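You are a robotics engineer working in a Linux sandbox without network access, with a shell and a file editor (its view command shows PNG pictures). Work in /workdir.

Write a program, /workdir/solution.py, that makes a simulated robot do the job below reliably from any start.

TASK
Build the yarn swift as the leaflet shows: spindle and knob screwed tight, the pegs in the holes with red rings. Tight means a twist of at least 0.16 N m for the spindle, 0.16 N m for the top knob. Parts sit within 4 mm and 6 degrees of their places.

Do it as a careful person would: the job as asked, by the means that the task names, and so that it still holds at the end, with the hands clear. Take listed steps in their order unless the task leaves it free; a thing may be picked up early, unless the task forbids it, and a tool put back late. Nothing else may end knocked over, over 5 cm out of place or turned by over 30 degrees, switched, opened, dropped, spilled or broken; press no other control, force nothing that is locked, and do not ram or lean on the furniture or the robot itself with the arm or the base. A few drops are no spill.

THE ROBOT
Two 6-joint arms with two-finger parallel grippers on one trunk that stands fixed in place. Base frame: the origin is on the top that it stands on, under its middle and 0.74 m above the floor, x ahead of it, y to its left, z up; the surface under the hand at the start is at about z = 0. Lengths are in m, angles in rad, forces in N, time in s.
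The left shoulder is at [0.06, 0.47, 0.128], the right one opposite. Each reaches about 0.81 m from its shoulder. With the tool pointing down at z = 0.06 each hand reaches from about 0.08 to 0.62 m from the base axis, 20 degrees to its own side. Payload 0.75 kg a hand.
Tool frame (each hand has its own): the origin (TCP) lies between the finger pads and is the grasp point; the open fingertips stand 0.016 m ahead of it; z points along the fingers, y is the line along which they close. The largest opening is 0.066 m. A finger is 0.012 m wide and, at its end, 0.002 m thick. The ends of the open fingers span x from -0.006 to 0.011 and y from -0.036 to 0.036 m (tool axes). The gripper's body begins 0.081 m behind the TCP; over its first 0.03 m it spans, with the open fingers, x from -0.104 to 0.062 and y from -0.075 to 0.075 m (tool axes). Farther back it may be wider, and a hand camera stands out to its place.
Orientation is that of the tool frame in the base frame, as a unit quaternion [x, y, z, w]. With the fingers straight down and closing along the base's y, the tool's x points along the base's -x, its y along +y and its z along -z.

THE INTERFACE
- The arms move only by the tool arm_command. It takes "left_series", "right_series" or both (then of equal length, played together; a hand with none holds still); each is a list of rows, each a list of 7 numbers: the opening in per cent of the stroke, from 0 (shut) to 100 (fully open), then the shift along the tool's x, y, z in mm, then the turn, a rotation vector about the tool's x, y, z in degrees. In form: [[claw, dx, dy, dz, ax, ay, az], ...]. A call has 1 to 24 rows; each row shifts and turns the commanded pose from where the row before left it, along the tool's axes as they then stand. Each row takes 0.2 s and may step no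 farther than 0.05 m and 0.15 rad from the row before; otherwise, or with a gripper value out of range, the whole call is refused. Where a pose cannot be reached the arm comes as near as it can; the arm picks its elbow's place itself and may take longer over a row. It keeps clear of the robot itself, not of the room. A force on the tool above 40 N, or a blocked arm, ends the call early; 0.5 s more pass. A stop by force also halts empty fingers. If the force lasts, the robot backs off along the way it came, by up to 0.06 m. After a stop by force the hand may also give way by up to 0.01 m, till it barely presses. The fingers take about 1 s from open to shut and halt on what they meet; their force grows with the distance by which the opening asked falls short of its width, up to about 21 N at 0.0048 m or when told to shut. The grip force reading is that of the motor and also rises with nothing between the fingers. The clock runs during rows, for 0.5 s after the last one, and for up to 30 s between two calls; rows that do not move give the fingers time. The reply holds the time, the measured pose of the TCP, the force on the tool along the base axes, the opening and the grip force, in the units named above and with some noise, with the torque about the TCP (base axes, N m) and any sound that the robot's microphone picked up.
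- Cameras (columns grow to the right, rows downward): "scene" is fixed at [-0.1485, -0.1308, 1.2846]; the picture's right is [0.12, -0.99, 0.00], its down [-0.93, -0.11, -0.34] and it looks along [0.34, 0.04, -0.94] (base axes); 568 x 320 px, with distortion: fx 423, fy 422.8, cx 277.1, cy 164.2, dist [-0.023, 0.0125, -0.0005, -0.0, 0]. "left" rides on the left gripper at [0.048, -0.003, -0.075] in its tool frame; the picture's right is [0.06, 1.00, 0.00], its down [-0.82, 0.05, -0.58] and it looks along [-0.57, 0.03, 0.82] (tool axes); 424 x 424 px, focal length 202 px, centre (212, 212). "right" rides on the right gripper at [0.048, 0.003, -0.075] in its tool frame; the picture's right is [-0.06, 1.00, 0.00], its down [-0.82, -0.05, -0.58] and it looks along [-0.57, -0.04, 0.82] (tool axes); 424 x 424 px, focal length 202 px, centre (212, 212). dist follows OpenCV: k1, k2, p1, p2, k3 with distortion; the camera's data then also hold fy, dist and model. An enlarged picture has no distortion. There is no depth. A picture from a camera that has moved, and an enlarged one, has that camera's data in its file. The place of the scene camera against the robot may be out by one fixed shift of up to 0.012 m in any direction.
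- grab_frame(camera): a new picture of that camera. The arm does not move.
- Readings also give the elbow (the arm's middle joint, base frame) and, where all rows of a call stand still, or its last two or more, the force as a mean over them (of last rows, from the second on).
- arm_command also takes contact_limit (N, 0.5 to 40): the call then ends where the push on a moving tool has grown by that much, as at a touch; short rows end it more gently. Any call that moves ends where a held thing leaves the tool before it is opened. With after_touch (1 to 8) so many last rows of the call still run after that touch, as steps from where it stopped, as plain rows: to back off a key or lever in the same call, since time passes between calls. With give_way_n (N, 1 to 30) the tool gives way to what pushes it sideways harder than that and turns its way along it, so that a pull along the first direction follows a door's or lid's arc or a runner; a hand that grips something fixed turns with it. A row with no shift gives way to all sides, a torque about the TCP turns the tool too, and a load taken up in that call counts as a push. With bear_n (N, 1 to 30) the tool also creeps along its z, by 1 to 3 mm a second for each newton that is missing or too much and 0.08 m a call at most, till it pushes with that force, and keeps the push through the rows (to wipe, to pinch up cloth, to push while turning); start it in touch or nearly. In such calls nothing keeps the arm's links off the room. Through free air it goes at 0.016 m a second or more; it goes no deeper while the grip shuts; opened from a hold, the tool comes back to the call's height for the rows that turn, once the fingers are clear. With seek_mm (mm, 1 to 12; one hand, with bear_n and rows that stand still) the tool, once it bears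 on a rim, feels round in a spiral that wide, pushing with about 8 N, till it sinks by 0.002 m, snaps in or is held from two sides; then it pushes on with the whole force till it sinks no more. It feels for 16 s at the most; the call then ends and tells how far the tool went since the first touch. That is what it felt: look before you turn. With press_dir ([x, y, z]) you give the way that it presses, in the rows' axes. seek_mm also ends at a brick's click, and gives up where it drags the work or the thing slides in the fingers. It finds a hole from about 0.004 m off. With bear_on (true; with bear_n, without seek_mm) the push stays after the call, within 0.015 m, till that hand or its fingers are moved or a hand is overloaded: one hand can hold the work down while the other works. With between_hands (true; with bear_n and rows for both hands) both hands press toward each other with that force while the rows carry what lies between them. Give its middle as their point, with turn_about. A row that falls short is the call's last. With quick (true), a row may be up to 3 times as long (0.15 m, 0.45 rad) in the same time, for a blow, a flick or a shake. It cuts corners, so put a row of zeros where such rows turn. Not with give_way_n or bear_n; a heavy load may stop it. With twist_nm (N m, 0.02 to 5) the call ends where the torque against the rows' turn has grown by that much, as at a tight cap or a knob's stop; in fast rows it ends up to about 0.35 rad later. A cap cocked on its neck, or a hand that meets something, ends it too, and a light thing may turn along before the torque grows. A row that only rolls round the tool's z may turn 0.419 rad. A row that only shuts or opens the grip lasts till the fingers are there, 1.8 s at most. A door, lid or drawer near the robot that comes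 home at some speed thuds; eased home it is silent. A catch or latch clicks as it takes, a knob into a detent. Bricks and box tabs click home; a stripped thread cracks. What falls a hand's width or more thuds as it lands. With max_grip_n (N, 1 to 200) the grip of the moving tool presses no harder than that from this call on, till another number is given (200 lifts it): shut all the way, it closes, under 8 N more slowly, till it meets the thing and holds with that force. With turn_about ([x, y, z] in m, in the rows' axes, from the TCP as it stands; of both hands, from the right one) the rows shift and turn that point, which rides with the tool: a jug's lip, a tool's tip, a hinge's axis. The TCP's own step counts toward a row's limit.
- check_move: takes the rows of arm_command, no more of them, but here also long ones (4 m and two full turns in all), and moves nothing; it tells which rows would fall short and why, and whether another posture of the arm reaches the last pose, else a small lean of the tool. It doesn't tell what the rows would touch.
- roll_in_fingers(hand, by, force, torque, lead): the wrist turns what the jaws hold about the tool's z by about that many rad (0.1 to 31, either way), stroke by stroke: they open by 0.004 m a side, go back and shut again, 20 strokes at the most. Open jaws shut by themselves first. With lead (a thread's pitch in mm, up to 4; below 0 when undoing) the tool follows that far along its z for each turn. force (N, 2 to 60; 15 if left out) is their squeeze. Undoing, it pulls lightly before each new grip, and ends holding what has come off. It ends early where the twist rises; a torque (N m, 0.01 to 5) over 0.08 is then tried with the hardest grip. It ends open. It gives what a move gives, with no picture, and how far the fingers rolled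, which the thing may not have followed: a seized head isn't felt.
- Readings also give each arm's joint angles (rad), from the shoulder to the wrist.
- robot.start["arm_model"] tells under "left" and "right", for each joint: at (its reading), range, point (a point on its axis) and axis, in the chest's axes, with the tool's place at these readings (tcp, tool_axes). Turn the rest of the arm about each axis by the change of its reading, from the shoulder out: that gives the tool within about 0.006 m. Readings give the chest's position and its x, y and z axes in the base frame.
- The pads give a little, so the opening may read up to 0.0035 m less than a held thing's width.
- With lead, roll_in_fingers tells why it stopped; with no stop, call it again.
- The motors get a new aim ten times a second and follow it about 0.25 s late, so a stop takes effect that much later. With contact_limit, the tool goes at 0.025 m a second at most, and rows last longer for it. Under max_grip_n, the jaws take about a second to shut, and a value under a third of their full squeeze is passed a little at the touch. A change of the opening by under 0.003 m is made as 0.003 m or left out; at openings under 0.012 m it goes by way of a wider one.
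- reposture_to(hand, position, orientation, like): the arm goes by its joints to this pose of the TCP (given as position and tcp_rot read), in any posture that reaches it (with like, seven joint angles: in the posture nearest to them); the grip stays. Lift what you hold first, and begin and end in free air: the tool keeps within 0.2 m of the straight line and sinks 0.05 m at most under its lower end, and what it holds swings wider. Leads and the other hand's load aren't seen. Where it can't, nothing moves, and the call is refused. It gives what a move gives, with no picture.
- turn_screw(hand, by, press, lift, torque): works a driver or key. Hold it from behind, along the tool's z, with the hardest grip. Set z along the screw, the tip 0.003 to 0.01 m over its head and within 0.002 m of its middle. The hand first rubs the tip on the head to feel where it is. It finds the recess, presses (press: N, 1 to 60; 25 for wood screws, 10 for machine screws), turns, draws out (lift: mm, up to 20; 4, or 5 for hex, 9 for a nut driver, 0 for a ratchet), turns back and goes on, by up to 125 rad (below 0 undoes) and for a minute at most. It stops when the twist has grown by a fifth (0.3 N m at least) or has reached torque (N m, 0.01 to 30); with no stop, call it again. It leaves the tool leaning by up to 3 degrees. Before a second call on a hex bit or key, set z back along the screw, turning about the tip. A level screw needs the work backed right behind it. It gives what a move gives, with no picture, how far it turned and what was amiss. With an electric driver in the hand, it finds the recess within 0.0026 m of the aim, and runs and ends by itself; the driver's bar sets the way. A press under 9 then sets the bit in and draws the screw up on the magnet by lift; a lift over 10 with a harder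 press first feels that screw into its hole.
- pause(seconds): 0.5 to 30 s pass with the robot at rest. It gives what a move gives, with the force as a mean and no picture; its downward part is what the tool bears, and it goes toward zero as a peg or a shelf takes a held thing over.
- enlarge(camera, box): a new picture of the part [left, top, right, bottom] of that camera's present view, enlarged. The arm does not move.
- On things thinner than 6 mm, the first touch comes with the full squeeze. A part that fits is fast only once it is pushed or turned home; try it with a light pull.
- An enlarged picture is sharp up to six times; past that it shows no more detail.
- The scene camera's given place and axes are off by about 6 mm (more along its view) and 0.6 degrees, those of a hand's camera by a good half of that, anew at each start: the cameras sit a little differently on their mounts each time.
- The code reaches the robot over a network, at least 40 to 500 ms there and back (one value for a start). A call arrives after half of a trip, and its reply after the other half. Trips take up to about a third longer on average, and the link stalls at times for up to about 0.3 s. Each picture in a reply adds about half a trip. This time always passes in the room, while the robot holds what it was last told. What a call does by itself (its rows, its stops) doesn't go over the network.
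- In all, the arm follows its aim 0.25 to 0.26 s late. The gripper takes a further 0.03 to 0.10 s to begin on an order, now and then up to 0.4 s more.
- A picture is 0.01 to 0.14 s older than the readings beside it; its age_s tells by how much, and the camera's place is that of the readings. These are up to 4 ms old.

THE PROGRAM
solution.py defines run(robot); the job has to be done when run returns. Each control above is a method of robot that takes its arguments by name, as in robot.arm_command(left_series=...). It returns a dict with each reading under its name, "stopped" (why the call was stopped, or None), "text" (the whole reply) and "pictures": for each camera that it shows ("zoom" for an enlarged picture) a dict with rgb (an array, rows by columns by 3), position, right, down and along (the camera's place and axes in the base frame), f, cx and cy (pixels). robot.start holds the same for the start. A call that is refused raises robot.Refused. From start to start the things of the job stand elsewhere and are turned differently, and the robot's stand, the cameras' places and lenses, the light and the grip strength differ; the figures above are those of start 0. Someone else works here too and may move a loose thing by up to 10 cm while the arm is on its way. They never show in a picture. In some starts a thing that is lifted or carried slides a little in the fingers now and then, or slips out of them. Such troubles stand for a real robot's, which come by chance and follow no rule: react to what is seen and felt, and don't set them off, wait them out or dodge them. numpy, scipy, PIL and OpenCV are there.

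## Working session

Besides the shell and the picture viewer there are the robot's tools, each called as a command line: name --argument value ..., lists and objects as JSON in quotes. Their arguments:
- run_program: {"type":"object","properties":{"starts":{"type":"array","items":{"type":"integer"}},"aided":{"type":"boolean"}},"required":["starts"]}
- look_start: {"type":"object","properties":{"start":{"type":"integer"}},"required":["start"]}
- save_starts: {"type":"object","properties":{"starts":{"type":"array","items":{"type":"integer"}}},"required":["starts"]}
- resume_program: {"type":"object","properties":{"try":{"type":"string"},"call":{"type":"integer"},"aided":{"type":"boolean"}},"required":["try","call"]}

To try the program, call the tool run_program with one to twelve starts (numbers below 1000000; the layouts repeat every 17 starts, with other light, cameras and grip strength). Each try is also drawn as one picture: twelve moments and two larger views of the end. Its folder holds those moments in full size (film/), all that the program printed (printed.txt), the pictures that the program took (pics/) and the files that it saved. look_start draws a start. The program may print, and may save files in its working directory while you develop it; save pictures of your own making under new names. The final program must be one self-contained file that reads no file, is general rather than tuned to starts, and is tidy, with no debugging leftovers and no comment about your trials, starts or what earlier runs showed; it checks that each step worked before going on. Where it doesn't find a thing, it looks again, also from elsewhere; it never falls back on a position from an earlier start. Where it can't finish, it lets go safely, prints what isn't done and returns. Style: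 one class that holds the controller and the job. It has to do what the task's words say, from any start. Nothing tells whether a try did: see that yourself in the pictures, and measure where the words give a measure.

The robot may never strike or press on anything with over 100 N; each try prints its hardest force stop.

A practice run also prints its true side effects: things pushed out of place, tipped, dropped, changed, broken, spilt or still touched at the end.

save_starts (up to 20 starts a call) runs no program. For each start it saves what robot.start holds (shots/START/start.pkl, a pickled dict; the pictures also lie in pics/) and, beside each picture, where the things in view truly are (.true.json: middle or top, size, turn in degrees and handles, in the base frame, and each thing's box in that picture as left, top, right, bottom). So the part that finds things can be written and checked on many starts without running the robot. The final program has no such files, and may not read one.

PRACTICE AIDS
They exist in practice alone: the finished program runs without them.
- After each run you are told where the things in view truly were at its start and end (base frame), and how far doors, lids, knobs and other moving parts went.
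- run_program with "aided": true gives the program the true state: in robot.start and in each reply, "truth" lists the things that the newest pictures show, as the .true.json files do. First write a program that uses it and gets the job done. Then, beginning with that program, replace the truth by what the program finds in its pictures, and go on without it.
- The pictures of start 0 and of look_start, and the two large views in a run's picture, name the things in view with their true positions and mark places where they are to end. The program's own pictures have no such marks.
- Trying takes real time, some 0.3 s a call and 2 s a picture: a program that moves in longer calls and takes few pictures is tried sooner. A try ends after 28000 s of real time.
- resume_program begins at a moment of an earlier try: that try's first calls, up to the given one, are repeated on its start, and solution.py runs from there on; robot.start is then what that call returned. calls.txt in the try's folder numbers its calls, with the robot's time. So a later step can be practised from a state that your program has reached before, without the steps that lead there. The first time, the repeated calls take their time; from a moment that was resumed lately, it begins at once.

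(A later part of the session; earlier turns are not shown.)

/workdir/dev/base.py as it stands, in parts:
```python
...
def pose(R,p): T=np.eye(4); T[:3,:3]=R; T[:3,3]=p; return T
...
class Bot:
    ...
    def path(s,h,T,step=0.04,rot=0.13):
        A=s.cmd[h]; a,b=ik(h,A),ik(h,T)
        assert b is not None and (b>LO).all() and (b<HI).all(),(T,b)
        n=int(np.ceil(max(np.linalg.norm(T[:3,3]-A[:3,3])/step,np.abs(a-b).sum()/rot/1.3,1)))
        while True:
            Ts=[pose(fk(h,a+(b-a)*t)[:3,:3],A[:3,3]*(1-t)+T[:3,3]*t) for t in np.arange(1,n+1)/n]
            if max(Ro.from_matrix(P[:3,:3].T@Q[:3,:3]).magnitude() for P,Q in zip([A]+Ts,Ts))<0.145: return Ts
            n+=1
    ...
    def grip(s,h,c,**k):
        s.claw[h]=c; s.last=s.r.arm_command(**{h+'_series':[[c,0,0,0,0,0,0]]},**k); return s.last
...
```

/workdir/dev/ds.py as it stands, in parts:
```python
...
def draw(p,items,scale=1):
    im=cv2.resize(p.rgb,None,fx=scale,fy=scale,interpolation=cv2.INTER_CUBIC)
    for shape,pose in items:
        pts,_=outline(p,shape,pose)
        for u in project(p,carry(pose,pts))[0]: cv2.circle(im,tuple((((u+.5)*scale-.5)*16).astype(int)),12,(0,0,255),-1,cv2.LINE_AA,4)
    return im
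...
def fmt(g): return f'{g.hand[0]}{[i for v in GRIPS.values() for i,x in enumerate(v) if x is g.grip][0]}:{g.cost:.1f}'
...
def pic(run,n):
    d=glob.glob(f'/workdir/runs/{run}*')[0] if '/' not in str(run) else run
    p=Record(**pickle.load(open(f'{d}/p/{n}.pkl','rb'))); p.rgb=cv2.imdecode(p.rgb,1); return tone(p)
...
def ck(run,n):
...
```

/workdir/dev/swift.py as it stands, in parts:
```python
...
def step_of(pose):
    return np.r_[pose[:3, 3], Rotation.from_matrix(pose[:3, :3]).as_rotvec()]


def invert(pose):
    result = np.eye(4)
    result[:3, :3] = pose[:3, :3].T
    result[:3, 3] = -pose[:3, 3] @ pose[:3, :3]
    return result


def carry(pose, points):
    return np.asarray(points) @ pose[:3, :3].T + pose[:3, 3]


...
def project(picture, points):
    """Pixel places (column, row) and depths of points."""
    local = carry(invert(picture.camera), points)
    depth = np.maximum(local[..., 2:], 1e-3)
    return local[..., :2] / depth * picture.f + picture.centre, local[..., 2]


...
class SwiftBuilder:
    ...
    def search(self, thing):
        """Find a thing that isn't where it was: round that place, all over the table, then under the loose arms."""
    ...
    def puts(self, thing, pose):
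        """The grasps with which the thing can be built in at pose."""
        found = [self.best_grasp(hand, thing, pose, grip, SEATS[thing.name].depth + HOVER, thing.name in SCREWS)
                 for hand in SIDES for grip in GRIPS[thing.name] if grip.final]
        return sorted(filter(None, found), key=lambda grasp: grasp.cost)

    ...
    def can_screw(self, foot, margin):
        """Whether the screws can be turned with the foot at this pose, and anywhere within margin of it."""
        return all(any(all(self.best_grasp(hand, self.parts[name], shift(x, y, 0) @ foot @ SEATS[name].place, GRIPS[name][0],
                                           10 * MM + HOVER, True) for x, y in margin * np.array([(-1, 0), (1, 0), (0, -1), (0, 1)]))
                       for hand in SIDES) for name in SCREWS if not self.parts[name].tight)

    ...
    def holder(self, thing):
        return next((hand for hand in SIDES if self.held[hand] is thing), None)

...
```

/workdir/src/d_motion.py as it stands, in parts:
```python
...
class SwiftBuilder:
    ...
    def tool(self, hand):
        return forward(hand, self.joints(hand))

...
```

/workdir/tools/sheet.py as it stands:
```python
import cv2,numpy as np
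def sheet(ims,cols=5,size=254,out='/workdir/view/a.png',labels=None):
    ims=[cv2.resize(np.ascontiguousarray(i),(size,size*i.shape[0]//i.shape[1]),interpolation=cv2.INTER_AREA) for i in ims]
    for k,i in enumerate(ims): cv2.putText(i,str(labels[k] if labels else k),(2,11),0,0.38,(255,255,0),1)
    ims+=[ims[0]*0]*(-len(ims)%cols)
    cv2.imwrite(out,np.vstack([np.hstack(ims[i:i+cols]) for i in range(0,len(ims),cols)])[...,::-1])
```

```bash
cd /workdir; cat src/h_*.py
```

```text
    # ---- the swift

    def move_swift(self, pose):
        for thing in self.swift:
            thing.pose = pose @ thing.place

    def built(self, thing):
        return any(thing is other for other in self.swift)

    def build_in(self, thing, place):
        thing.place = place
        self.swift.append(thing)
        self.move_swift(self.foot.pose)

    def fit_swift(self, pictures, places):
        """Fit the whole swift from the first of these places that suits; its arms may have turned. Returns how well."""
        shape, yaw, best = joined(self.swift), yaw_of(self.foot.pose), (None, 0.0)
        turning = [thing for thing in self.swift if thing.name in ARMS]
        spread = (4 * MM, 4 * MM, 2 * MM, 0.002, 0.002, 0.05 * bool(turning))
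        for place, turns in itertools.product(places, [[0], range(-90, 90, 3)][:1 + bool(turning)]):
            pose = max((shift(*place[:2], 0) @ turn("z", yaw + angle * DEG) for angle in turns), key=lambda pose: sum(
                colour_share(pictures, thing.shape, pose @ thing.place, ()) for thing in turning))
            best = max(best, best_fit(pictures, shape, [pose], spread, (5, 10), frame=pose), key=lambda item: item[1])
            if best[1] > CLEAR:
                break
        self.note("swift", round(best[1], 2), best[0] is not None and step_of(invert(self.foot.pose) @ best[0])[[0, 1, 2, 5]] / (MM, MM, MM, DEG))
        if best[1] > 0.42:
            self.move_swift(best[0])
        return best[1] > 0.42

    def swift_places(self, grid):
        """Where the votes suggest the swift's foot or the middle of its pale arm."""
        taken = self.blocks_of(self.swift) + robot_blocks() + self.furniture
        poses = candidates(grid, "foot", taken)[:3]
        if self.built(self.parts["pale arm"]):
            poses += candidates(grid, "pale arm", taken, SEATS["pale arm"].place[2, 3] - 12 * MM, 1)[:3]
        return [pose[:3, 3] for pose in poses]

    def locate_swift(self):
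        """Measure where the swift stands and how it is turned, and see that the newest part is still on."""
        for attempt in range(4):
            pictures, centre = self.close_ups(self.foot), self.foot.pose[:3, 3]
            if self.fit_swift(pictures, [centre]):
                last = self.swift[-1]
                if last is not self.foot and not last.tight and grade(pictures, last.shape, last.pose, self.blocks_of([last]))[1] < DIM:
                    self.check(last)
                return
            if attempt > 0:
                pictures += self.views_of(centre + 0.04 * UP, 0.3, [None], 4, self.swift) if attempt == 1 else self.survey()
            self.fit_swift(best_views(pictures, self.foot.shape, self.foot.pose, (), 6),
                           self.swift_places(self.count_votes(pictures, centre, 0.35)))
        raise Trouble("the swift can't be made out")

    def check(self, thing):
        """Look closely at a part of the swift, and strike it off if it isn't in its place."""
        pictures = self.close_ups(thing)
        pose, score = grade(pictures, thing.shape, thing.pose, self.blocks_of([thing]), 2)
        miss = carry(pose, thing.shape.middle) - carry(thing.pose, thing.shape.middle)
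        self.note("check", thing.name, round(score, 2), miss / MM, round(tilt_of(pose) / DEG, 1))
        if score < DIM or np.linalg.norm(miss) > 8 * MM or miss[2] > 3.5 * MM:
            self.swift = [other for other in self.swift if other is not thing]
            raise Trouble(f"the {thing.name} is not in its place")

    def shove_foot(self):
        hand, tool, way = self.best_shove()
        self.note("shove", hand, way / MM)
        self.park(OTHER[hand])
        self.set_gap(hand, FULL_GAP)
        self.travel(hand, joints_for(hand, tool @ shift(0, 0, -STANDOFF)))
        self.reach_in(hand, tool)
        self.slide(hand, way, 4 * MM)
        self.slide(hand, -0.012 * unit(way))
        self.back_off(hand, FULL_GAP)
        self.move_swift(shift(*way - 0.012 * unit(way)) @ self.foot.pose)

    def clear_picks(self, thing):
        """The ways to take the thing, once a loose part that lies in the way is set aside."""
        for _ in range(3):
            if not self.holder(thing):
                self.measure(thing)
            picks = self.picks(thing)
            if picks:
                return picks
            skin = carry(thing.pose, thing.shape.skin)
            loose = [(distances(other.shape.blocks(other.pose), skin).min(), other) for other in self.parts.values()
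                     if self.known(other) and other is not thing and not self.built(other)]
            gap, other = min(loose, key=lambda item: item[0], default=(1, None))
            if gap > 0.04:
                break
            self.set_aside(other, [column(shift(*point[:2], 0), 0.04, (0, 0.03)) for point in skin[::4]])
        raise Trouble(f"there is no room to take the {thing.name}")

    def set_aside(self, thing, keep_off):
        self.measure(thing)
        self.relay(thing, self.picks(thing), None, keep_off)

    def fetch(self, thing, place):
        """Get the thing into a hand that can bring it to its place on the foot. Returns that hand's grasp."""
        for _ in range(6):
            picks, puts = self.clear_picks(thing), self.puts(thing, self.foot.pose @ place)
            if not puts:
                raise Trouble(f"the place of the {thing.name} is out of reach")
            way = self.best_way(thing, picks, puts)
            if not way:
                self.relay(thing, picks, puts)
            elif self.holder(thing) == way.put.hand:
                return way.put
            else:
                self.note("way", thing.name, way.pick.hand, way.put.hand, round(way.cost, 1))
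                self.carry_along(thing, way)
        raise Trouble(f"the {thing.name} could not be fetched")

    def relay(self, thing, picks, puts=None, keep_off=()):
        """Lay the thing on a free spot, if possible one from where one of the puts can follow."""
        options = []
        for spot in itertools.islice(self.free_spots(thing, keep_off), 40 if picks else 0):
            there = self.grasps(thing, spot)
            way = self.best_way(thing, picks, there)
            if way:
                onward = self.best_way(thing, there, puts) if puts else way
                options.append((way.cost + (onward.cost if onward else 50), spot, way))
                if sum(cost < 50 for cost, _, _ in options) > 3:
                    break
        if not options:
            raise Trouble(f"there is no free spot for the {thing.name}")
        _, spot, way = min(options, key=lambda option: option[0])
        self.note("relay", thing.name, spot[:3, 3], way.pick.hand, way.put.hand)
        self.carry_along(thing, way)
        self.put_down(way.put.hand, spot @ way.put.spin)

    def sight(self, hand, host, place):
        """Hover beside the held thing's place on the host things and measure both. Returns that place's pose."""
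        thing = self.held[hand]
        seat = SEATS[thing.name]
        over = shift(0, 0, seat.depth + HOVER) @ host[0].pose @ place @ invert(thing.in_tool)
        asides = [(-12, 0), (-6, 0), (0, 0)] if thing.shape.round else [(0, side * y) for y in (34, 26, 16, 0) for side in (1, -1)]
        goals = [self.within_range(hand, shift(*(over[:3, :2] @ aside) * (MM, MM, 0)) @ over) for aside in asides]
        room = self.room_test(hand)
        self.travel(hand, next((q for q in goals if q is not None and room(q) > 4 * MM), goals[-1]))
        entry = carry(host[0].pose @ place, seat.nose + seat.depth * UP)
        pictures = [self.photograph(hand, (entry + carry(thing.pose, seat.nose)) / 2, 0.035),
                    self.photograph(hand, entry - 0.03 * UP, 0.1)]
        self.inspect(hand)
        shape, blocks = joined(host), self.blocks_of(host)
        guesses = [host[0].pose @ turn("y", tilt) for tilt in ROCKING[:1 if host[0] is self.foot else None]]
        pose, quality = best_fit(pictures, shape, guesses, (4 * MM, 4 * MM, 2 * MM, 0.005, 0.005, 0.03), (2, 4, 7), blocks, shift(*entry))
        self.note("sight", round(quality, 2), (carry(pose @ place, seat.nose + seat.depth * UP) - entry) / MM,
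                  step_of(pose @ invert(host[0].pose))[3:] / DEG)
        if quality < DIM:
            raise Trouble("the swift is no longer where it was")
        if host[0] is self.foot:
            self.move_swift(pose)
        return pose @ place

    def aim_at(self, hand, pose, within=0.7 * MM):
        """Bring the held thing to rest at pose."""
        thing = self.held[hand]
        self.land(hand, pose @ invert(thing.in_tool), carry(thing.in_tool, SEATS[thing.name].nose), UP, within)

    def wiggle(self, hand, pose, radius, petals):
        """Move the held thing round pose: in a circle, or in petals that pass through its middle."""
        centre = pose @ invert(self.held[hand].in_tool)
        angles = np.linspace(0, 2 * np.pi, 24) if petals else np.arange(14) * np.pi / 6
        spots = radius * np.cos(petals / 2 * angles) * np.exp(1j * (angles + self.random.uniform(0, 2 * np.pi)))
        self.trace(hand, [shift(spot.real, spot.imag, 0) @ centre for spot in spots])

    def work_down(self, hand, pose, goal, wiggles):
        """Lower the held thing to less than goal above pose, feeling round where it catches. Returns its height."""
        thing = self.held[hand]
        high = self.lower(hand, pose[2, 3])
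        self.note("lower", high / MM, goal / MM, (thing.pose - pose)[:2, 3] / MM, self.state[f"{hand}_force"])
        for radius, petals in wiggles:
            if high > goal:
                level = (forward(hand, self.aim[hand]) @ thing.in_tool - pose)[2, 3] + (self.push(hand) - 5) * 0.4 * MM
                self.wiggle(hand, shift(0, 0, level) @ pose, radius, petals)
                high = self.lower(hand, pose[2, 3])
                self.note("wiggle", radius / MM, high / MM, (thing.pose - pose)[:2, 3] / MM, self.state[f"{hand}_force"])
        return high

    def slip_on(self, hand, pose):
        """Slide the held thing down the spindle to pose."""
        thing = self.held[hand]
        self.aim_at(hand, shift(0, 0, SEATS[thing.name].depth + 2.5 * MM) @ pose)
        if self.work_down(hand, pose, 2.5 * MM, WIGGLES) > 2.5 * MM:
            raise Trouble(f"the {thing.name} does not go into its place")

    def start_screw(self, hand, pose):
        """Give the held screw its first turn in the thread at pose. Returns how high it then stands."""
        thing, roll = self.held[hand], self.joints(hand)[5]
        aside = (pose @ invert(thing.in_tool))[:3, 1] * (9 * MM, 9 * MM, 0)
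        self.aim_at(hand, shift(*aside + (SEATS[thing.name].depth + 5 * MM) * UP) @ pose, 2 * MM)
        rim = self.lower(hand, pose[2, 3])
        self.note("rim", rim / MM, (thing.pose - pose)[:2, 3] / MM)
        self.slide(hand, 15 * MM * UP)
        self.aim_at(hand, shift(0, 0, rim + 2.5 * MM) @ pose)
        high = self.work_down(hand, pose, rim - 1.3 * MM, WIGGLES[:2])
        if high > rim - 1.3 * MM:
            raise Trouble(f"the {thing.name} does not find its thread")
        self.stroke(hand)
        self.note("first stroke", (high - thing.pose[2, 3] + pose[2, 3]) / MM)
        if thing.pose[2, 3] - pose[2, 3] > high - 0.4 * MM:
            self.twist(hand, roll - self.joints(hand)[5], RUNNING_PRESS)
            raise Trouble(f"the thread of the {thing.name} does not catch")
        return thing.pose[2, 3] - pose[2, 3]

    def watch_peg(self, hand, arm, place, pose):
        """Measure the held peg and its place on the arm, which dips under the least push. Returns that place."""
        peg, hole = self.held[hand], carry(pose, 16 * MM * UP)
        picture = self.photograph(hand, hole, 0.055)
        guesses = [shift(0, 0, -dip * MM) @ pose @ invert(place) for dip in (0, 4, 8, 12)]
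        seen, quality = best_fit([picture], arm.shape, guesses, (MM, MM, 4 * MM, 0.02, 0.02, 0.01), (2,), self.blocks_of([arm]), shift(*hole))
        peg.pose, score = fit([picture], peg.shape, picture.tool @ peg.in_tool, (0.3 * MM, 0.3 * MM, MM, 0.02, 0.02, 1e-4), 2 * MM,
                              frame=picture.tool)
        peg.in_tool = invert(picture.tool) @ peg.pose
        self.note("peg", round(quality, 2), round(score, 2), (seen @ place - pose)[:3, 3] / MM, (peg.pose - seen @ place)[:3, 3] / MM)
        if min(quality, score) < DIM:
            raise Trouble("the peg and its hole can't be made out")
        return (seen @ place)[:3, 3]

    def set_peg(self, hand, arm, place):
        peg = self.held[hand]
        for _ in range(5):
            pose = self.sight(hand, [arm], place)
            self.aim_at(hand, shift(0, 0, 19 * MM) @ pose)
            for height, most in ((9 * MM, 12.5 * MM), (-2.5 * MM, 3 * MM)):
                self.slide(hand, ((pose - peg.pose)[2, 3] + height) * UP, 3 * MM)
                hole = self.watch_peg(hand, arm, place, pose)
                for radius in (1.2 * MM, 2 * MM):
                    if peg.pose[2, 3] - hole[2] > most:
                        self.wiggle(hand, shift(*hole[:2] - pose[:2, 3], height) @ pose, radius, 4)
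                        hole = self.watch_peg(hand, arm, place, pose)
                if peg.pose[2, 3] - hole[2] > most:
                    break
            else:
                return
            self.slide(hand, ((pose - peg.pose)[2, 3] + 35 * MM) * UP)
        raise Trouble("the peg does not go into its hole")

    def sits_at(self, thing, place):
        """Whether the thing turns out to be at its place on the foot already."""
        def miss():
            return carry(thing.pose, thing.shape.middle) - carry(self.foot.pose @ place, thing.shape.middle)

        if self.holder(thing) or not self.known(thing) or np.linalg.norm(miss()) > 0.03:
            return False
        self.measure(thing)
        return np.linalg.norm(miss()[:2]) < 3 * MM and abs(miss()[2]) < 3 * MM + 4 * MM * (thing.name in SCREWS) \
            and tilt_of(thing.pose) < 6 * DEG and (thing.shape.round or abs((self.foot.pose @ place)[:3, 0] @ thing.pose[:3, 1]) < 0.1)

    def mount_part(self, thing, place, arm=None):
        """Fetch the thing and put it at place on the foot, a peg into the arm."""
        if self.sits_at(thing, place):
            return self.build_in(thing, shift(0, 0, (thing.pose - self.foot.pose @ place)[2, 3] * (thing.name in SCREWS)) @ place)
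        put = self.fetch(thing, place)
        hand = put.hand
        self.park(OTHER[hand])
        if arm:
            self.set_peg(hand, arm, invert(arm.place) @ place @ put.spin)
        elif thing.name in SCREWS:
            place = shift(0, 0, self.start_screw(hand, self.sight(hand, self.swift, place @ put.spin))) @ place
        else:
            self.slip_on(hand, self.sight(hand, self.swift, place @ put.spin))
        self.back_off(hand, put.gap)
        self.build_in(thing, place)

    # ---- screwing

    def twist(self, hand, angle, press, **options):
        """Turn the held thing clockwise about its own axis, pressing it straight down with about this force."""
        thing = self.held[hand]
        give = (self.state[f"{hand}_force"] - press * UP) * GIVE
        start = shift(*give) @ forward(hand, self.aim[hand] + self.lead[hand])
        centre = shift(*carry(start, carry(thing.in_tool, thing.shape.middle) * (1, 0, 1)))
        angles = np.linspace(0, angle, 2 + int(abs(angle) / 0.13))[1:]
        path = [joints_for(hand, centre @ shift(0, 0, -PITCH * part / (2 * np.pi)) @ turn("z", -part) @ invert(centre) @ start)
                for part in angles]
        self.aim[hand], self.lead[hand] = path[-1], np.zeros(6)
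        return self.follow(hand, path, **options)

    def stroke(self, hand):
        """Turn the held thing as far as the wrist goes. Returns whether it is tight."""
        drags = self.drags[hand]
        while (left := STROKE / 2 - self.joints(hand)[5]) > 0.1:
            stop = self.twist(hand, min(left, 1.8), RUNNING_PRESS, twist_nm=0.11)
            self.note("stroke", stop and stop[:60], round(self.joints(hand)[5], 2), self.torque(hand), self.tool(hand)[:3, 3] / MM,
                      self.state[f"{hand}_force"], self.gap(hand) / MM)
            if not stop and self.torque(hand) < np.median(drags) + 0.09:
                drags.append(self.torque(hand))
            elif self.tighten(hand, np.median(drags)):
                return True
        return False

    def tighten(self, hand, drag):
        """Turn by small steps, pressing so that the foot stays put. Returns whether the torque beyond drag got tight."""
        torques = [0.0]
        for index in range(24):
            self.twist(hand, 2 * DEG * (index > 0), min(14 + index, 24))
            torques.append(self.torque(hand) - drag)
            self.note("  inch", round(torques[-1], 2), self.state[f"{hand}_force"], self.tool(hand)[:3, 3] / MM, self.joints(hand)[5] / DEG)
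            if min(torques[-2:]) > TIGHT:
                return True
            if self.joints(hand)[5] > 2.88 or index > 4 and max(torques[-4:]) < 0.06:
                break
        return False

    def screw_home(self, thing):
        """Turn the thing that stands in its thread till it is tight."""
        grip = GRIPS[thing.name][0]
        options = [self.best_grasp(hand, thing, thing.pose, grip, 0.01, True) for hand in SIDES]
        if not any(options):
            raise Trouble(f"the {thing.name} is out of reach")
        best = min(filter(None, options), key=lambda option: option.cost)
        hand, home = best.hand, SEATS[thing.name].place
        self.park(OTHER[hand])
        self.grasp(thing, best, best.spin)
        for _ in range(14):
            before = self.tool(hand)
            thing.tight = self.stroke(hand)
            thing.place = shift(0, 0, (self.tool(hand) - before)[2, 3]) @ thing.place
            self.note("height", (thing.place - home)[2, 3] / MM)
            if thing.tight:
                break
            self.regrip(hand, grip)
        self.back_off(hand, grip.width + OPENING)
        if not thing.tight:
            raise Trouble(f"the {thing.name} does not get tight")
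        thing.place = home
        self.move_swift(self.foot.pose)

    def regrip(self, hand, grip):
        """Open the fingers, roll the wrist back and take the thing in its thread anew."""
        thing = self.held[hand]
        x, y, _ = carry(self.tool(hand), thing.in_tool[:3, 3] * (1, 0, 1))
        self.move_swift(shift(x, y, self.foot.pose[2, 3]) @ turn("z", yaw_of(self.foot.pose)))
        self.relax(hand)
        self.held[hand] = None
        self.set_gap(hand, FULL_GAP)
        back = -STROKE / 2 - self.joints(hand)[5]
        self.aim[hand][5] += back
        self.play(hand, [self.command[hand] @ turn("z", angle) for angle in np.linspace(0, back, 16)[1:]])
        picture = self.photograph(hand, carry(thing.pose, thing.shape.middle), 0.04)
        pose, quality = best_fit([picture], thing.shape, [thing.pose], (5 * MM, 5 * MM, 0.5 * MM, 0.003, 0.003, 1e-4), (3, 8))
        self.note("regrip", round(quality, 2), (pose - thing.pose)[:3, 3] / MM)
        if quality < FAIR:
            raise Trouble(f"the {thing.name} has left its place")
        pose = shift(*pose[:3, 3]) @ turn("z", yaw_of(self.tool(hand)) - yaw_of(grip.tool))
        self.trace(hand, [shift(0, 0, height * MM) @ pose @ grip.tool for height in (3, 6, 6, 4, 2, 1, 0)])
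        if np.linalg.norm((self.tool(hand) - pose @ grip.tool)[:2, 3]) > 1.8 * MM:
            self.land(hand, shift(0, 0, 2 * MM) @ pose @ grip.tool)
        self.advance(hand, pose @ grip.tool)
        self.close_on(hand, thing, pose, grip)

    # ---- the steps

    def prepare(self):
        """Calibrate the arms and find what is on the table."""
        pictures = self.survey()
        self.furniture = leaflets(self.calibrate(pictures)) or self.furniture[1:]
        for hand in SIDES:
            self.table[hand] = table_tone([picture for picture in pictures if picture.hand == hand])
        for picture in pictures:
            picture.table = self.table[picture.hand]
        self.take_stock(pictures)
        if not self.known(self.foot):
            self.search(self.foot)
        self.swift = [self.foot]

    def add_part(self, thing):
        for _ in range(3):
            if not self.can_screw(self.foot.pose, 4 * MM):
                self.shove_foot()
                self.locate_swift()
        if thing.name == "pale arm":
            for arm in (self.parts["dark arm"], thing):
                if not self.holder(arm):
                    self.measure(arm)
            self.move_swift(shift(*self.foot.pose[:3, 3]) @ turn("z", self.cross_yaw()))
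        self.mount_part(thing, SEATS[thing.name].place)

    def marked_hole(self, arm, side):
        """The place on the foot of a peg in the red-ringed hole at one end of the arm."""
        point = carry(arm.pose, [side * 0.15, 0, 18 * MM])
        holes = [at for at in PEG_HOLES if at * side > 0]
        for count in (1, 3):
            for picture in self.views_of(point, 0.18, [0.06], count, self.swift):
                pose, quality = best_fit([picture], arm.shape, [arm.pose @ turn("y", tilt) for tilt in ROCKING],
                                         (3 * MM, 3 * MM, MM, 0.005, 0.005, 0.02), (3, 6), frame=shift(*point))
                tones = [sample(picture.tone, project(picture, carry(pose, ring_points([at, 0, 18 * MM], 7 * MM, 24)[0]))[0])
                         for at in holes]
                redness = np.array([np.median(tone[:, 0] - tone[:, 1]) for tone in tones])
                self.note("rings", arm.name, side, round(quality, 2), redness)
                if redness.max() > np.median(redness) + 0.2:
                    return arm.place @ shift(holes[redness.argmax()], 0, 0) @ SEATS["peg"].place
        raise Trouble(f"no red ring is seen at an end of the {arm.name}")

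    def add_peg(self, arm, side):
        for name, end in itertools.product(ARMS, (-1, 1)):
            if (name, end) not in self.holes:
                self.holes[name, end] = self.marked_hole(self.parts[name], end)
        place = self.holes[arm.name, side]
        loose = [peg for peg in self.pegs if not self.built(peg)]
        peg = min(loose, key=lambda peg: (not self.holder(peg), peg.place is not place, not peg.rack,
                                          self.effort(peg, self.foot.pose @ place)))
        self.mount_part(peg, place, arm)

    def look_over(self):
        """See that the pegs stand in their places, and take the hands away."""
        for peg in self.pegs:
            self.check(peg)
        for hand in SIDES:
            self.park(hand)
        self.finished = True

    def steps_left(self):
        """What is still to do, in the leaflet's order: (words, method, arguments)."""
        steps = [] if self.swift else [("finding the parts", self.prepare, ())]
        for name in ("spindle", "washer", "pale arm", "dark arm", "knob"):
            thing = self.parts[name]
            if not self.built(thing):
                steps.append((f"putting on the {name}", self.add_part, (thing,)))
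            if name in SCREWS and not thing.tight:
                steps.append((f"tightening the {name}", self.screw_home, (thing,)))
        for name, side in itertools.product(ARMS, (-1, 1)):
            end = (SEATS[name].place @ shift(side, 0, 0))[:2, 3]
            if not any(self.built(peg) and peg.place[:2, 3] @ end > 0.1 for peg in self.pegs):
                steps.append((f"setting a peg in the {name}", self.add_peg, (self.parts[name], side)))
        return steps + [("the last look", self.look_over, ())] * (not self.finished)
```

```bash
cd /workdir; cat tools/log.sh; cat dev/ds.py; for s in 68 70 72; do echo == $s; grep -n "=====\|TROUBLE\|DROP\|EXC" runs/031_start$s/out.txt | cut -c1-150; done
```

```text
#!/bin/bash
# log.sh RUN FROMCALL TOCALL [extra exclude regex]
awk -v a=$2 -v b=$3 '$1+0>=a && $1+0<=b' /workdir/runs/*$1/out.txt | grep -Ev "${4:-  land|  inch|  circle|stop right|stop left}" | sed -E 's/([0-9]\.[0-9]{2})[0-9]+/\1/g; s/ +/ /g; s/\[ /[/g; s/stopped in row ([0-9]+) \((right|left) hand\): the torque grew by the am[a-z]*/TQ\1/' | cut -c1-170
import sys; sys.path[:0]=['/workdir/dev','/workdir/tools']
import pickle,glob
from truth import *
from sheet import sheet
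np.set_printoptions(precision=2,suppress=True,linewidth=200)
def dataset(start):
    d=pickle.load(open(sorted(glob.glob(f'/workdir/runs/*_start{start}/data.pkl'))[-1],'rb'))
    for p in d['P']+[p for c in d['close'] for p in c[2]]: p.rgb=cv2.imdecode(p.rgb,1)
    return d
STARTS=[18,19,21,22,24,26,27,28,30,31,32,33]
def tone(p):
    p.tone=np.log(cv2.GaussianBlur(p.rgb.astype(np.float32),(0,0),0.7)+25); return p
def draw(p,items,scale=1):
    im=cv2.resize(p.rgb,None,fx=scale,fy=scale,interpolation=cv2.INTER_CUBIC)
    for shape,pose in items:
        pts,_=outline(p,shape,pose)
        for u in project(p,carry(pose,pts))[0]: cv2.circle(im,tuple((((u+.5)*scale-.5)*16).astype(int)),12,(0,0,255),-1,cv2.LINE_AA,4)
    return im
class R0: start=pickle.load(open('/workdir/shots/0/start.pkl','rb'))
def builder(st,fresh=False):
    b=SwiftBuilder(R0); f=f'/tmp/b{st}.pkl'
    if os.path.exists(f) and not fresh: restore(b,pickle.load(open(f,'rb'))); return b
    d=dataset(st); P=[tone(p) for p in d['P']]; b.offset=d['offset']; b.mount=d['mount']
    for h in SIDES:
        b.table[h]=table_tone([p for p in P if p.hand==h])
    for p in P: p.table=b.table[p.hand]
    b.furniture=leaflets(d['X']); b.take_stock(P); pickle.dump(snapshot(b),open(f,'wb')); return b
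def fmt(g): return f'{g.hand[0]}{[i for v in GRIPS.values() for i,x in enumerate(v) if x is g.grip][0]}:{g.cost:.1f}'
def topview(b,extra=()):
    k=500; im=np.full((340,600,3),255,np.uint8); uv=lambda p:np.c_[(0.5-p[:,1])*k,(0.66-p[:,0])*k]
    bare=cv2.resize((b.bare>0.8).astype(np.uint8),None,fx=2,fy=2,interpolation=0)[::-1,::-1][:340,:600]; im[:bare.shape[0],:bare.shape[1]][bare>0]=(200,235,200)
    col={'pale':(220,150,40),'brown':(100,50,0),'red':(255,0,0),'white':(0,0,255)}
    for t in sorted(b.things,key=lambda t:t.name=='peg'):
        cv2.polylines(im,[(cv2.convexHull(uv(carry(t.pose,t.shape.skin)).astype(np.float32))*8).astype(int)],True,(0,0,0) if t.name=='peg' else col[t.shape.colour],1,cv2.LINE_AA,3)
    return im
def pic(run,n):
    d=glob.glob(f'/workdir/runs/{run}*')[0] if '/' not in str(run) else run
    p=Record(**pickle.load(open(f'{d}/p/{n}.pkl','rb'))); p.rgb=cv2.imdecode(p.rgb,1); return tone(p)
def show(run,ns,over=True,cols=4,size=300,scale=2):
    ims=[]
    for n in ns:
        p=pic(run,n); ims.append(draw(p,[(SHAPES[k],T) for k,T in p.things] if over else [],scale))
    sheet(ims,cols,size,labels=ns)
def ck(run,n):
    d=glob.glob(f'/workdir/runs/{run}*')[0]; c=pickle.load(open(f'{d}/ck{n}.pkl','rb')); b=SwiftBuilder(R0); restore(b,c['s'])
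    if 'state' in c: b.state=c['state']; return b
    b.state=dict(b.state)
    for h in SIDES:
        T=forward(h,b.aim[h]-b.offset[h]); b.state[h+'_position']=T[:3,3]; b.state[h+'_tcp_rot']=Rotation.from_matrix(T[:3,:3]).as_quat()
        b.state[h+'_finger_gap']=b.held[h].grip.width if b.held[h] else b.claw[h]/100*FULL_GAP
    return b
== 68
1:0 0 ===== finding the parts real 0 cpu 0
16:62 100 ===== putting on the spindle real 145 cpu 10
27:82 155 TROUBLE the spindle slipped out of the left hand
28:82 155 ===== putting on the spindle real 211 cpu 13
61:152 303 TROUBLE the thread of the spindle does not catch
62:154 305 ===== putting on the spindle real 425 cpu 19
77:182 367 ===== tightening the spindle real 513 cpu 20
137:266 550 ===== putting on the washer real 772 cpu 22
148:286 590 TROUBLE the washer slipped out of the left hand
149:286 590 ===== putting on the washer real 821 cpu 25
168:335 684 ===== putting on the pale arm real 948 cpu 28
189:389 810 ===== putting on the dark arm real 1164 cpu 69
206:430 878 ===== putting on the knob real 1285 cpu 79
215:449 908 TROUBLE the place of the knob is out of reach
216:451 911 ===== putting on the knob real 1335 cpu 82
218:457 923 TROUBLE the foot stands where the screws can't be turned
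219:457 923 ===== putting on the knob real 1372 cpu 94
221:460 937 TROUBLE the foot stands where the screws can't be turned
222:460 937 ===== putting on the knob real 1411 cpu 108
== 70
1:0 0 ===== finding the parts real 0 cpu 0
16:62 101 ===== putting on the spindle real 179 cpu 17
21:75 150 TROUBLE the spindle is no longer where it was
22:75 150 ===== putting on the spindle real 218 cpu 19
54:142 290 ===== tightening the spindle real 402 cpu 26
117:229 478 ===== putting on the washer real 641 cpu 28
144:303 632 ===== putting on the pale arm real 833 cpu 42
168:355 750 TROUBLE the pale arm does not go into its place
169:361 757 ===== putting on the pale arm real 1054 cpu 66
179:392 831 ===== putting on the dark arm real 1207 cpu 83
194:430 901 ===== putting on the knob real 1319 cpu 94
204:450 934 TROUBLE the place of the knob is out of reach
205:452 937 ===== putting on the knob real 1375 cpu 97
207:458 949 TROUBLE the foot stands where the screws can't be turned
208:458 949 ===== putting on the knob real 1414 cpu 112
210:461 965 TROUBLE the foot stands where the screws can't be turned
211:461 965 ===== putting on the knob real 1453 cpu 125
213:464 980 TROUBLE the foot stands where the screws can't be turned
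214:464 980 ===== putting on the knob real 1493 cpu 141
== 72
1:0 0 ===== finding the parts real 0 cpu 0
16:62 93 ===== putting on the spindle real 192 cpu 21
45:115 216 ===== tightening the spindle real 347 cpu 25
107:201 389 ===== putting on the washer real 586 cpu 26
132:330 590 ===== putting on the pale arm real 875 cpu 44
151:383 700 ===== putting on the dark arm real 1064 cpu 82
166:423 768 ===== putting on the knob real 1181 cpu 92
176:443 800 TROUBLE the place of the knob is out of reach
177:443 800 ===== putting on the knob real 1233 cpu 96
179:448 812 TROUBLE the foot stands where the screws can't be turned
180:448 812 ===== putting on the knob real 1259 cpu 98
182:451 815 TROUBLE the foot stands where the screws can't be turned
183:451 815 ===== putting on the knob real 1270 cpu 102
185:454 820 TROUBLE the foot stands where the screws can't be turned
186:454 820 ===== putting on the knob real 1282 cpu 105
188:457 825 TROUBLE the foot stands where the screws can't be turned
189:457 825 ===== putting on the knob real 1293 cpu 107
191:460 828 TROUBLE the foot stands where the screws can't be turned
192:460 828 ===== putting on the knob real 1304 cpu 111
```

```bash
cd /workdir; tools/log.sh 031_start68 430 460; tools/log.sh 031_start70 430 458;  tools/log.sh 031_start72 423 448
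cat > /tmp/a2.py <<'E'
import sys; sys.path.insert(0,'/workdir/dev')
from ds import *
for run,n in (('031_start68',451),('031_start70',452),('031_start72',443)):
    b=ck(run,n); k=b.parts['knob']; h=b.holder(k)
    print(run,h,b.foot.pose[:3,3],[i for i,g in enumerate(GRIPS['knob']) if g is k.grip],step_of(k.in_tool@k.grip.tool)/([MM]*3+[DEG]*3))
    print([fmt(g) for g in b.puts(k,b.foot.pose@SEATS['knob'].place)])
    b.held[h]=None
    print([fmt(g) for g in b.puts(k,b.foot.pose@SEATS['knob'].place)], b.can_screw(b.foot.pose,4*MM))
E
tools/py /tmp/a2.py
```

```text
430 878 ===== putting on the knob real 1285 cpu 79
437 886 swift 0.65 [-0.35 0.27 0.72 0.01]
441 895 detect knob 0.57 [381. -398. 9.3 -3.8 0.5]
441 895 way knob right right 1.4
444 900 last look knob 0.57 [-0.28 -0.45 0.26 -0.71 0.15 0.96]
446 905 reached [-0.85 -1.63 -0.8 ]
447 906 gap knob 28.79
449 908 in hand knob 0.6 [2.03 -0.32 0.13 0.18 -6.69 0.02]
449 908 TROUBLE the place of the knob is out of reach
451 911 ===== putting on the knob real 1335 cpu 82
457 923 swift 0.7 [-0.69 -0.75 -2.75 0.11]
457 923 TROUBLE the foot stands where the screws can't be turned
457 923 ===== putting on the knob real 1372 cpu 94
460 937 swift 0.69 [0.2 -0.21 0.19 0.02]
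460 937 TROUBLE the foot stands where the screws can't be turned
460 937 ===== putting on the knob real 1411 cpu 108
430 901 ===== putting on the knob real 1319 cpu 94
437 909 swift 0.75 [-0.25 0.29 0.6 0.46]
441 919 detect knob 0.58 [411.8 -495.1 10.3 7.3 0.4]
441 919 way knob right right 1.4
444 924 last look knob 0.64 [0.06 0.21 1.21 0.37 -0.41 -0.06]
447 931 reached [-0.58 1.1 -1.18]
448 932 gap knob 28.7
450 934 in hand knob 0.66 [2.18 -0.11 0.24 -0.29 -6.88 0. ]
450 934 TROUBLE the place of the knob is out of reach
452 937 ===== putting on the knob real 1375 cpu 97
458 949 swift 0.66 [0.96 0.93 -0.91 -0.09]
458 949 TROUBLE the foot stands where the screws can't be turned
458 949 ===== putting on the knob real 1414 cpu 112
423 768 ===== putting on the knob real 1181 cpu 92
430 776 swift 0.63 [0.21 0.4 -0.89 0.15]
434 784 detect knob 0.52 [145.9 -307.7 11.3 -22.8 1.9]
434 784 way knob right right 1.4
437 791 last look knob 0.6 [-0.53 0.8 -0.32 0.75 0.42 2.37]
440 797 reached [-0.39 -0.86 -0.44]
441 798 gap knob 29.1
443 800 in hand knob 0.65 [5.57 0.59 -5.42 -0.08 -16.3 -0.01]
443 800 TROUBLE the place of the knob is out of reach
443 800 ===== putting on the knob real 1233 cpu 96
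448 812 swift 0.63 [0.74 0.74 2.93 -0.03]
448 812 TROUBLE the foot stands where the screws can't be turned
448 812 ===== putting on the knob real 1259 cpu 98
031_start68 right [ 0.23 -0.18  0.  ] [0] [ 2.03 -0.32  0.13  0.18 -6.69  0.02]
[]
['r0:1.0'] True
031_start70 right [ 0.22 -0.21  0.  ] [0] [ 2.18 -0.11  0.24 -0.29 -6.88  0.  ]
[]
['r0:1.0'] True
031_start72 right [ 0.2  -0.17 -0.  ] [0] [  5.57   0.59  -5.42  -0.08 -16.3   -0.01]
[]
['r0:0.9'] True
```

```bash
cd /workdir; cat /tmp/v.py; grep -h "in hand knob" runs/03[01]_*/out.txt | cut -c1-100; cat > /tmp/a3.py <<'E'
import sys; sys.path.insert(0,'/workdir/dev')
from ds import *
ims=[]
for run,n,c in (('031_start68',449,451),('031_start70',450,452),('031_start72',443,443)):
    p=pic(run,n); b=ck(run,c); k=b.parts['knob']
    ims.append(draw(p,[],2)); ims.append(draw(p,[(k.shape,p.tool@k.in_tool)],2)); ims.append(draw(p,[(k.shape,p.tool@invert(k.grip.tool))],2))
sheet(ims,3,400)
E
tools/py /tmp/a3.py
```

```text
from dev.ds import *
a=sys.argv; show(a[1],[int(x) for x in a[2].split(',')],over=int(a[3]) if len(a)>3 else 1,cols=int(a[4]) if len(a)>4 else 3,size=int(a[5]) if len(a)>5 else 400)
402 773 in hand knob 0.62 [ 0.44 -0.11  1.3  -0.07  0.17 -0.  ]
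407 782 in hand knob 0.6 [ 0.51 -0.11  1.16 -0.11  0.14 -0.  ]
462 922 in hand knob 0.65 [ 0.19  0.12  1.66 -0.09 -0.16  0.  ]
466 926 in hand knob 0.6 [ 0.49  0.08  1.37  0.05 -0.41 -0.  ]
361 721 in hand knob 0.65 [  5.55   0.26  -5.23  -0.06 -16.89  -0.  ]
366 729 in hand knob 0.66 [  5.7    0.36  -5.44  -0.24 -17.38  -0.04]
395 790 in hand knob 0.66 [-0.09  0.1  -0.51 -0.34 -9.13 -0.03]
420 911 in hand knob 0.59 [ 0.05  0.11 -0.6   0.34 -0.27  0.01]
425 920 in hand knob 0.63 [-0.34 -0.03 -0.12  0.78 -0.88  0.01]
409 755 in hand knob 0.62 [-0.52 -0.47  0.68 -0.49 -2.14 -0.32]
445 819 in hand knob 0.64 [-1.69  0.07  0.57  0.03 -0.86  0.  ]
450 828 in hand knob 0.62 [-0.69 -0.03  0.37  0.44 -1.18  0.01]
353 781 in hand knob 0.62 [-0.85  0.76  0.88  0.23  0.2   0.  ]
358 791 in hand knob 0.62 [-0.78  0.75  0.73  0.35  0.11  0.  ]
422 962 in hand knob 0.62 [-1.8  -0.35  1.58  0.19 -0.25  0.01]
426 968 in hand knob 0.62 [-1.4  -0.29  1.88  0.61 -3.74  0.04]
451 1011 in hand knob 0.64 [-1.69  0.53  0.25  0.11 -1.3  -0.  ]
456 1022 in hand knob 0.68 [-0.37  0.32  0.64  0.23 -2.78  0.  ]
502 980 in hand knob 0.51 [-0.07  0.    0.04  0.12  0.53 -0.07]
525 1016 in hand knob 0.58 [-0.06 -0.06 -0.89  0.25 -1.42  0.  ]
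530 1024 in hand knob 0.54 [ 0.07  0.03 -1.06  0.58 -1.68  0.  ]
349 615 in hand knob 0.62 [-2.32  0.21  1.41  0.3  -0.85  0.  ]
354 625 in hand knob 0.64 [-1.8   0.12  1.14  0.54 -0.92  0.  ]
382 693 in hand knob 0.64 [-1.22  0.09  0.    0.95 -1.6   0.01]
366 665 in hand knob 0.6 [-0.62  0.1   1.26 -0.09 -1.26 -0.01]
371 676 in hand knob 0.62 [-0.67  0.08  1.12  0.23 -1.92 -0.  ]
449 908 in hand knob 0.6 [ 2.03 -0.32  0.13  0.18 -6.69  0.02]
450 934 in hand knob 0.66 [ 2.18 -0.11  0.24 -0.29 -6.88  0.  ]
443 800 in hand knob 0.65 [  5.57   0.59  -5.42  -0.08 -16.3   -0.01]
398 818 in hand knob 0.7 [-0.25 -0.15  2.17  0.02 -0.18  0.  ]
422 856 in hand knob 0.59 [-0.74 -0.25 -0.66 -0.02 -1.87  0.  ]
427 866 in hand knob 0.58 [ 0.09 -0.14 -1.03 -0.29 -3.2  -0.01]
```

View /workdir/view/a.png

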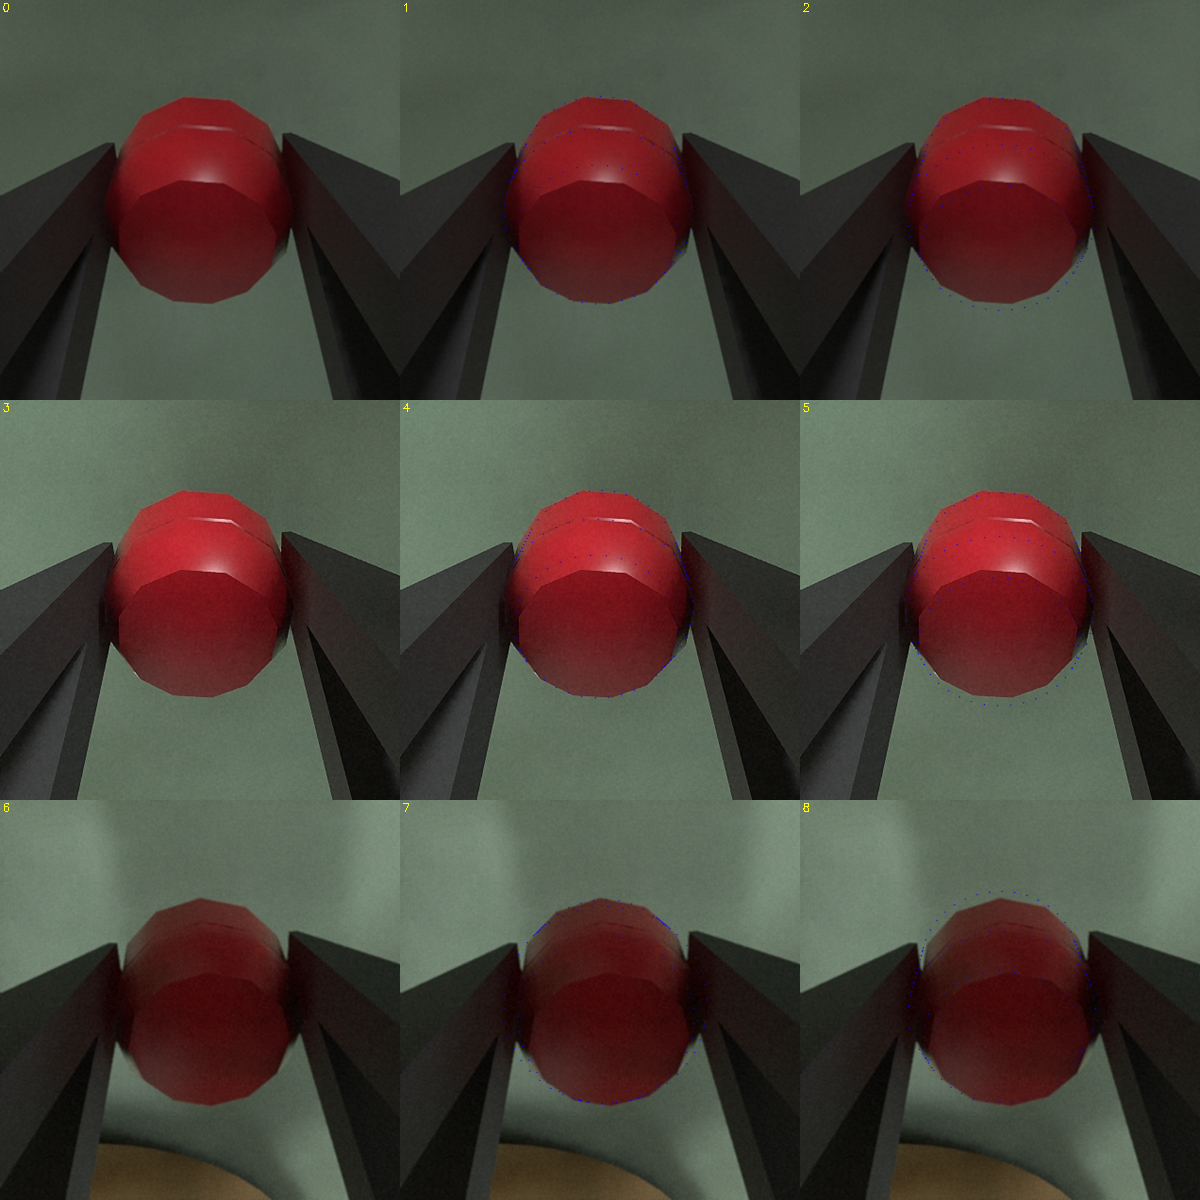

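```bash
cd /workdir; cat > /tmp/a4.py <<'E'
import glob,re,numpy as np
np.set_printoptions(precision=1,suppress=True,linewidth=200)
for f in sorted(glob.glob('/workdir/runs/0[23]*/out.txt')):
    last=None
    for l in open(f):
        if ' gap ' in l: last=None
        m=re.search(r'^(\d+) \d+ in hand (.*?) ([\d.]+) \[(.*)\]',l)
        if m:
            v=np.array(m.group(4).split(),float)
            if last is not None and (np.abs(v-last)>[1.6,1,1.6,3,3,3]).any(): print(f.split('/')[-2],m.group(1),m.group(2),m.group(3),last,'->',v)
            elif last is None and (np.abs(v)>[3,1.5,3,4,4,4]).any(): print(f.split('/')[-2],m.group(1),m.group(2),m.group(3),'first',v)
            last=v
E
python3 /tmp/a4.py | tail -70
```

```text
029_start51 132 spindle 0.62 [-1.9 -0.2  0.8  0.1  1.8  0. ] -> [ 2.1 -0.5 -1.2 -0.1 -9.3  0. ]
029_start55 528 dark arm 0.75 [-2.   0.2 -0.4 -0.4  1.3  0. ] -> [-1.7  0.2  1.5 -0.5 -1.3 -0. ]
029_start56 404 knob 0.64 first [ 2.1 -0.1 -1.1  0.  -8.2 -0. ]
029_start56 409 knob 0.61 [ 2.1 -0.1 -1.1  0.  -8.2 -0. ] -> [-0.2 -0.2  0.8 -0.2 -2.8  0. ]
029_start56 531 peg 0.75 first [-0.6 -0.2 -5.2 -0.1 -0.5  0. ]
030_start57 235 washer 0.75 [-0.8  0.8  0.8  0.   0.1 -0. ] -> [-0.4  0.9  2.8  0.1  2.3 -0.1]
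030_start57 289 pale arm 0.78 first [-0.9  0.1 -4.   0.  -0.1 -0.2]
030_start57 365 dark arm 0.72 first [ 0.4 -0.  -3.5 -0.1  1.   0. ]
030_start58 192 spindle 0.68 [-0.4 -0.  -0.2  0.2 -0.2  0. ] -> [-0.8 -0.1  3.1  0.1  0.6  0. ]
030_start58 594 peg 0.71 first [-0.7 -0.  -4.2  0.2 -0.1 -0. ]
030_start59 101 spindle 0.68 [-2.   0.1  2.3 -0.6 -0.3 -0. ] -> [-3.8 -0.1  4.3 -0.5  1.9  0. ]
030_start59 361 knob 0.65 first [  5.5   0.3  -5.2  -0.1 -16.9  -0. ]
030_start59 395 knob 0.66 [  5.7   0.4  -5.4  -0.2 -17.4  -0. ] -> [-0.1  0.1 -0.5 -0.3 -9.1 -0. ]
030_start59 612 peg 0.54 first [ 0.6 -0.1 -5.7  0.7 -0.4 -0. ]
030_start60 249 washer 0.55 first [-0.6 -0.1  4.8 -0.   2.5 -0. ]
030_start60 253 washer 0.74 [-0.6 -0.1  4.8 -0.   2.5 -0. ] -> [-0.  -0.1  1.9 -0.   2.8 -0. ]
030_start60 388 dark arm 0.77 [-0.3  0.1 -1.   0.1  0.3  0.1] -> [  3.3   0.4  -1.1   1.1 -19.4  -2.4]
030_start60 554 peg 0.67 first [ 1.3  0.1 -6.3  0.6 -1.1 -0. ]
030_start61 138 spindle 0.66 [-0.1  0.5 -0.9  0.2  0.  -0. ] -> [-1.9  0.2  1.2  0.3  1.8 -0. ]
030_start61 169 spindle 0.66 [-1.9  0.2  1.2  0.3  1.8 -0. ] -> [-0.9  0.1  5.7 -0.1 -3.1 -0. ]
030_start61 338 washer 0.66 [ 0.1  0.3  2.1  0.1  0.1 -0.1] -> [ 0.8  0.3  1.9  0.5 -3.5 -0.2]
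030_start71 235 washer 0.68 [-1.5  0.4 -0.2 -0.1 -0.3  0.1] -> [-1.1  0.5  2.  -0.   1.8 -0. ]
030_start71 266 washer 0.74 [-1.1  0.5  2.  -0.   1.8 -0. ] -> [-1.7  0.6  3.9  0.1  5.8 -0.1]
030_start71 426 knob 0.62 [-1.8 -0.3  1.6  0.2 -0.2  0. ] -> [-1.4 -0.3  1.9  0.6 -3.7  0. ]
031_start64 107 spindle 0.7 first [ 2.2  0.2 -3.6 -0.1  0.3 -0.1]
031_start64 258 washer 0.69 first [ 3.9  0.1  1.9 -0.  -1.6  0.1]
031_start64 363 dark arm 0.76 [ 1.2  0.2 -0.8 -0.1 -0.1  0.2] -> [ 1.4  0.2  0.6 -0.1 -3.3  0.1]
031_start65 174 spindle 0.61 [ 0.6  0.   3.4  0.1  0.2 -0. ] -> [-0.3  0.  11.3 -0.1  3.4  0. ]
031_start65 415 pale arm 0.64 [ 1.4  0.2  0.3  0.1 -0.4  0.1] -> [ 1.9  0.1  2.5  0.1 -3.6 -0. ]
031_start65 780 peg 0.64 first [-3.5  0.5 -1.2  2.3 -1.7 -0.1]
031_start66 101 spindle 0.7 [-1.1  0.3 -1.5  0.3 -1.1  0. ] -> [-2.9  0.2 -0.3  0.3  0.5  0. ]
031_start66 222 washer 0.77 first [-2.9  0.2  3.  -0.2 -1.2  0.1]
031_start66 317 dark arm 0.75 [-0.8  0.1 -2.2 -0.2  0.1 -0.2] -> [-0.3  0.1 -0.4 -0.1 -3.7 -0.4]
031_start67 95 spindle 0.67 first [-3.6  0.1  1.3 -0.4  1.3  0. ]
031_start67 618 peg 0.65 first [ 1.9 -0.1 -5.8 -0.7 -2.4  0. ]
031_start68 130 spindle 0.66 first [-3.5 -0.5  1.9  0.2  2.3  0. ]
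031_start68 135 spindle 0.69 [-3.5 -0.5  1.9  0.2  2.3  0. ] -> [-3.6 -0.4  5.1 -0.1  3.8  0. ]
031_start68 166 spindle 0.67 [-3.6 -0.4  5.1 -0.1  3.8  0. ] -> [-3.  -0.3  9.  -0.2  2.2  0. ]
031_start68 413 dark arm 0.65 first [-0.8 -0.2 -3.3 -0.  -0.3  0.3]
031_start68 449 knob 0.6 first [ 2.  -0.3  0.1  0.2 -6.7  0. ]
031_start70 121 spindle 0.67 first [-4.4 -0.3  1.4 -0.5  1.9  0. ]
031_start70 450 knob 0.66 first [ 2.2 -0.1  0.2 -0.3 -6.9  0. ]
031_start72 407 dark arm 0.6 first [-3.1  0.7 -0.7 -0.1  1.3 -0. ]
031_start72 443 knob 0.65 first [  5.6   0.6  -5.4  -0.1 -16.3  -0. ]
031_start73 97 spindle 0.6 first [-1.  -0.4  3.2 -1.   2.2  0. ]
031_start73 677 peg 0.63 [-1.  -0.1  1.4  0.  -0.3 -0. ] -> [ 1.2  0.1 -0.2  0.3 -3.1  0. ]
031_start73 717 peg 0.68 [-0.3 -0.1 -1.  -0.7 -0.6  0. ] -> [-0.  -0.2  3.6  0.1 -2.6 -0. ]
031_start76 307 washer 0.65 first [-3.7  0.3  0.7 -0.2 -0.1  0.1]
```

```bash
cd /workdir; cat > /tmp/a3.py <<'E'
import sys; sys.path.insert(0,'/workdir/dev')
from ds import *
ims=[]
for run,ns in (('031_start70',(439,441,444,450)),('031_start72',(432,434,437,443))):
  for n in ns:
    try: p=pic(run,n)
    except Exception as e: print(run,n,e); continue
    im=np.clip((p.rgb/255.)**0.6*255,0,255).astype(np.uint8)
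    T=[T for k,T in p.things if k=='knob'][0]; c,d=project(p,carry(T,SHAPES['knob'].middle)); r=int(0.024*p.f/d)
    x,y=c.astype(int); ims.append(im[max(y-r,0):y+r,max(x-r,0):x+r])
sheet([cv2.resize(i,(400,400),interpolation=cv2.INTER_CUBIC) for i in ims],4,350)
E
tools/py /tmp/a3.py; ls runs/031_start70/p | sort -n | sed -n '/43[0-9]/,/455/p' | head -20 | tr '\n' ' '
```

```text
433.pkl 434.pkl 436.pkl 437.pkl 439.pkl 441.pkl 444.pkl 450.pkl 457.pkl 458.pkl 460.pkl 461.pkl 463.pkl 464.pkl 
```

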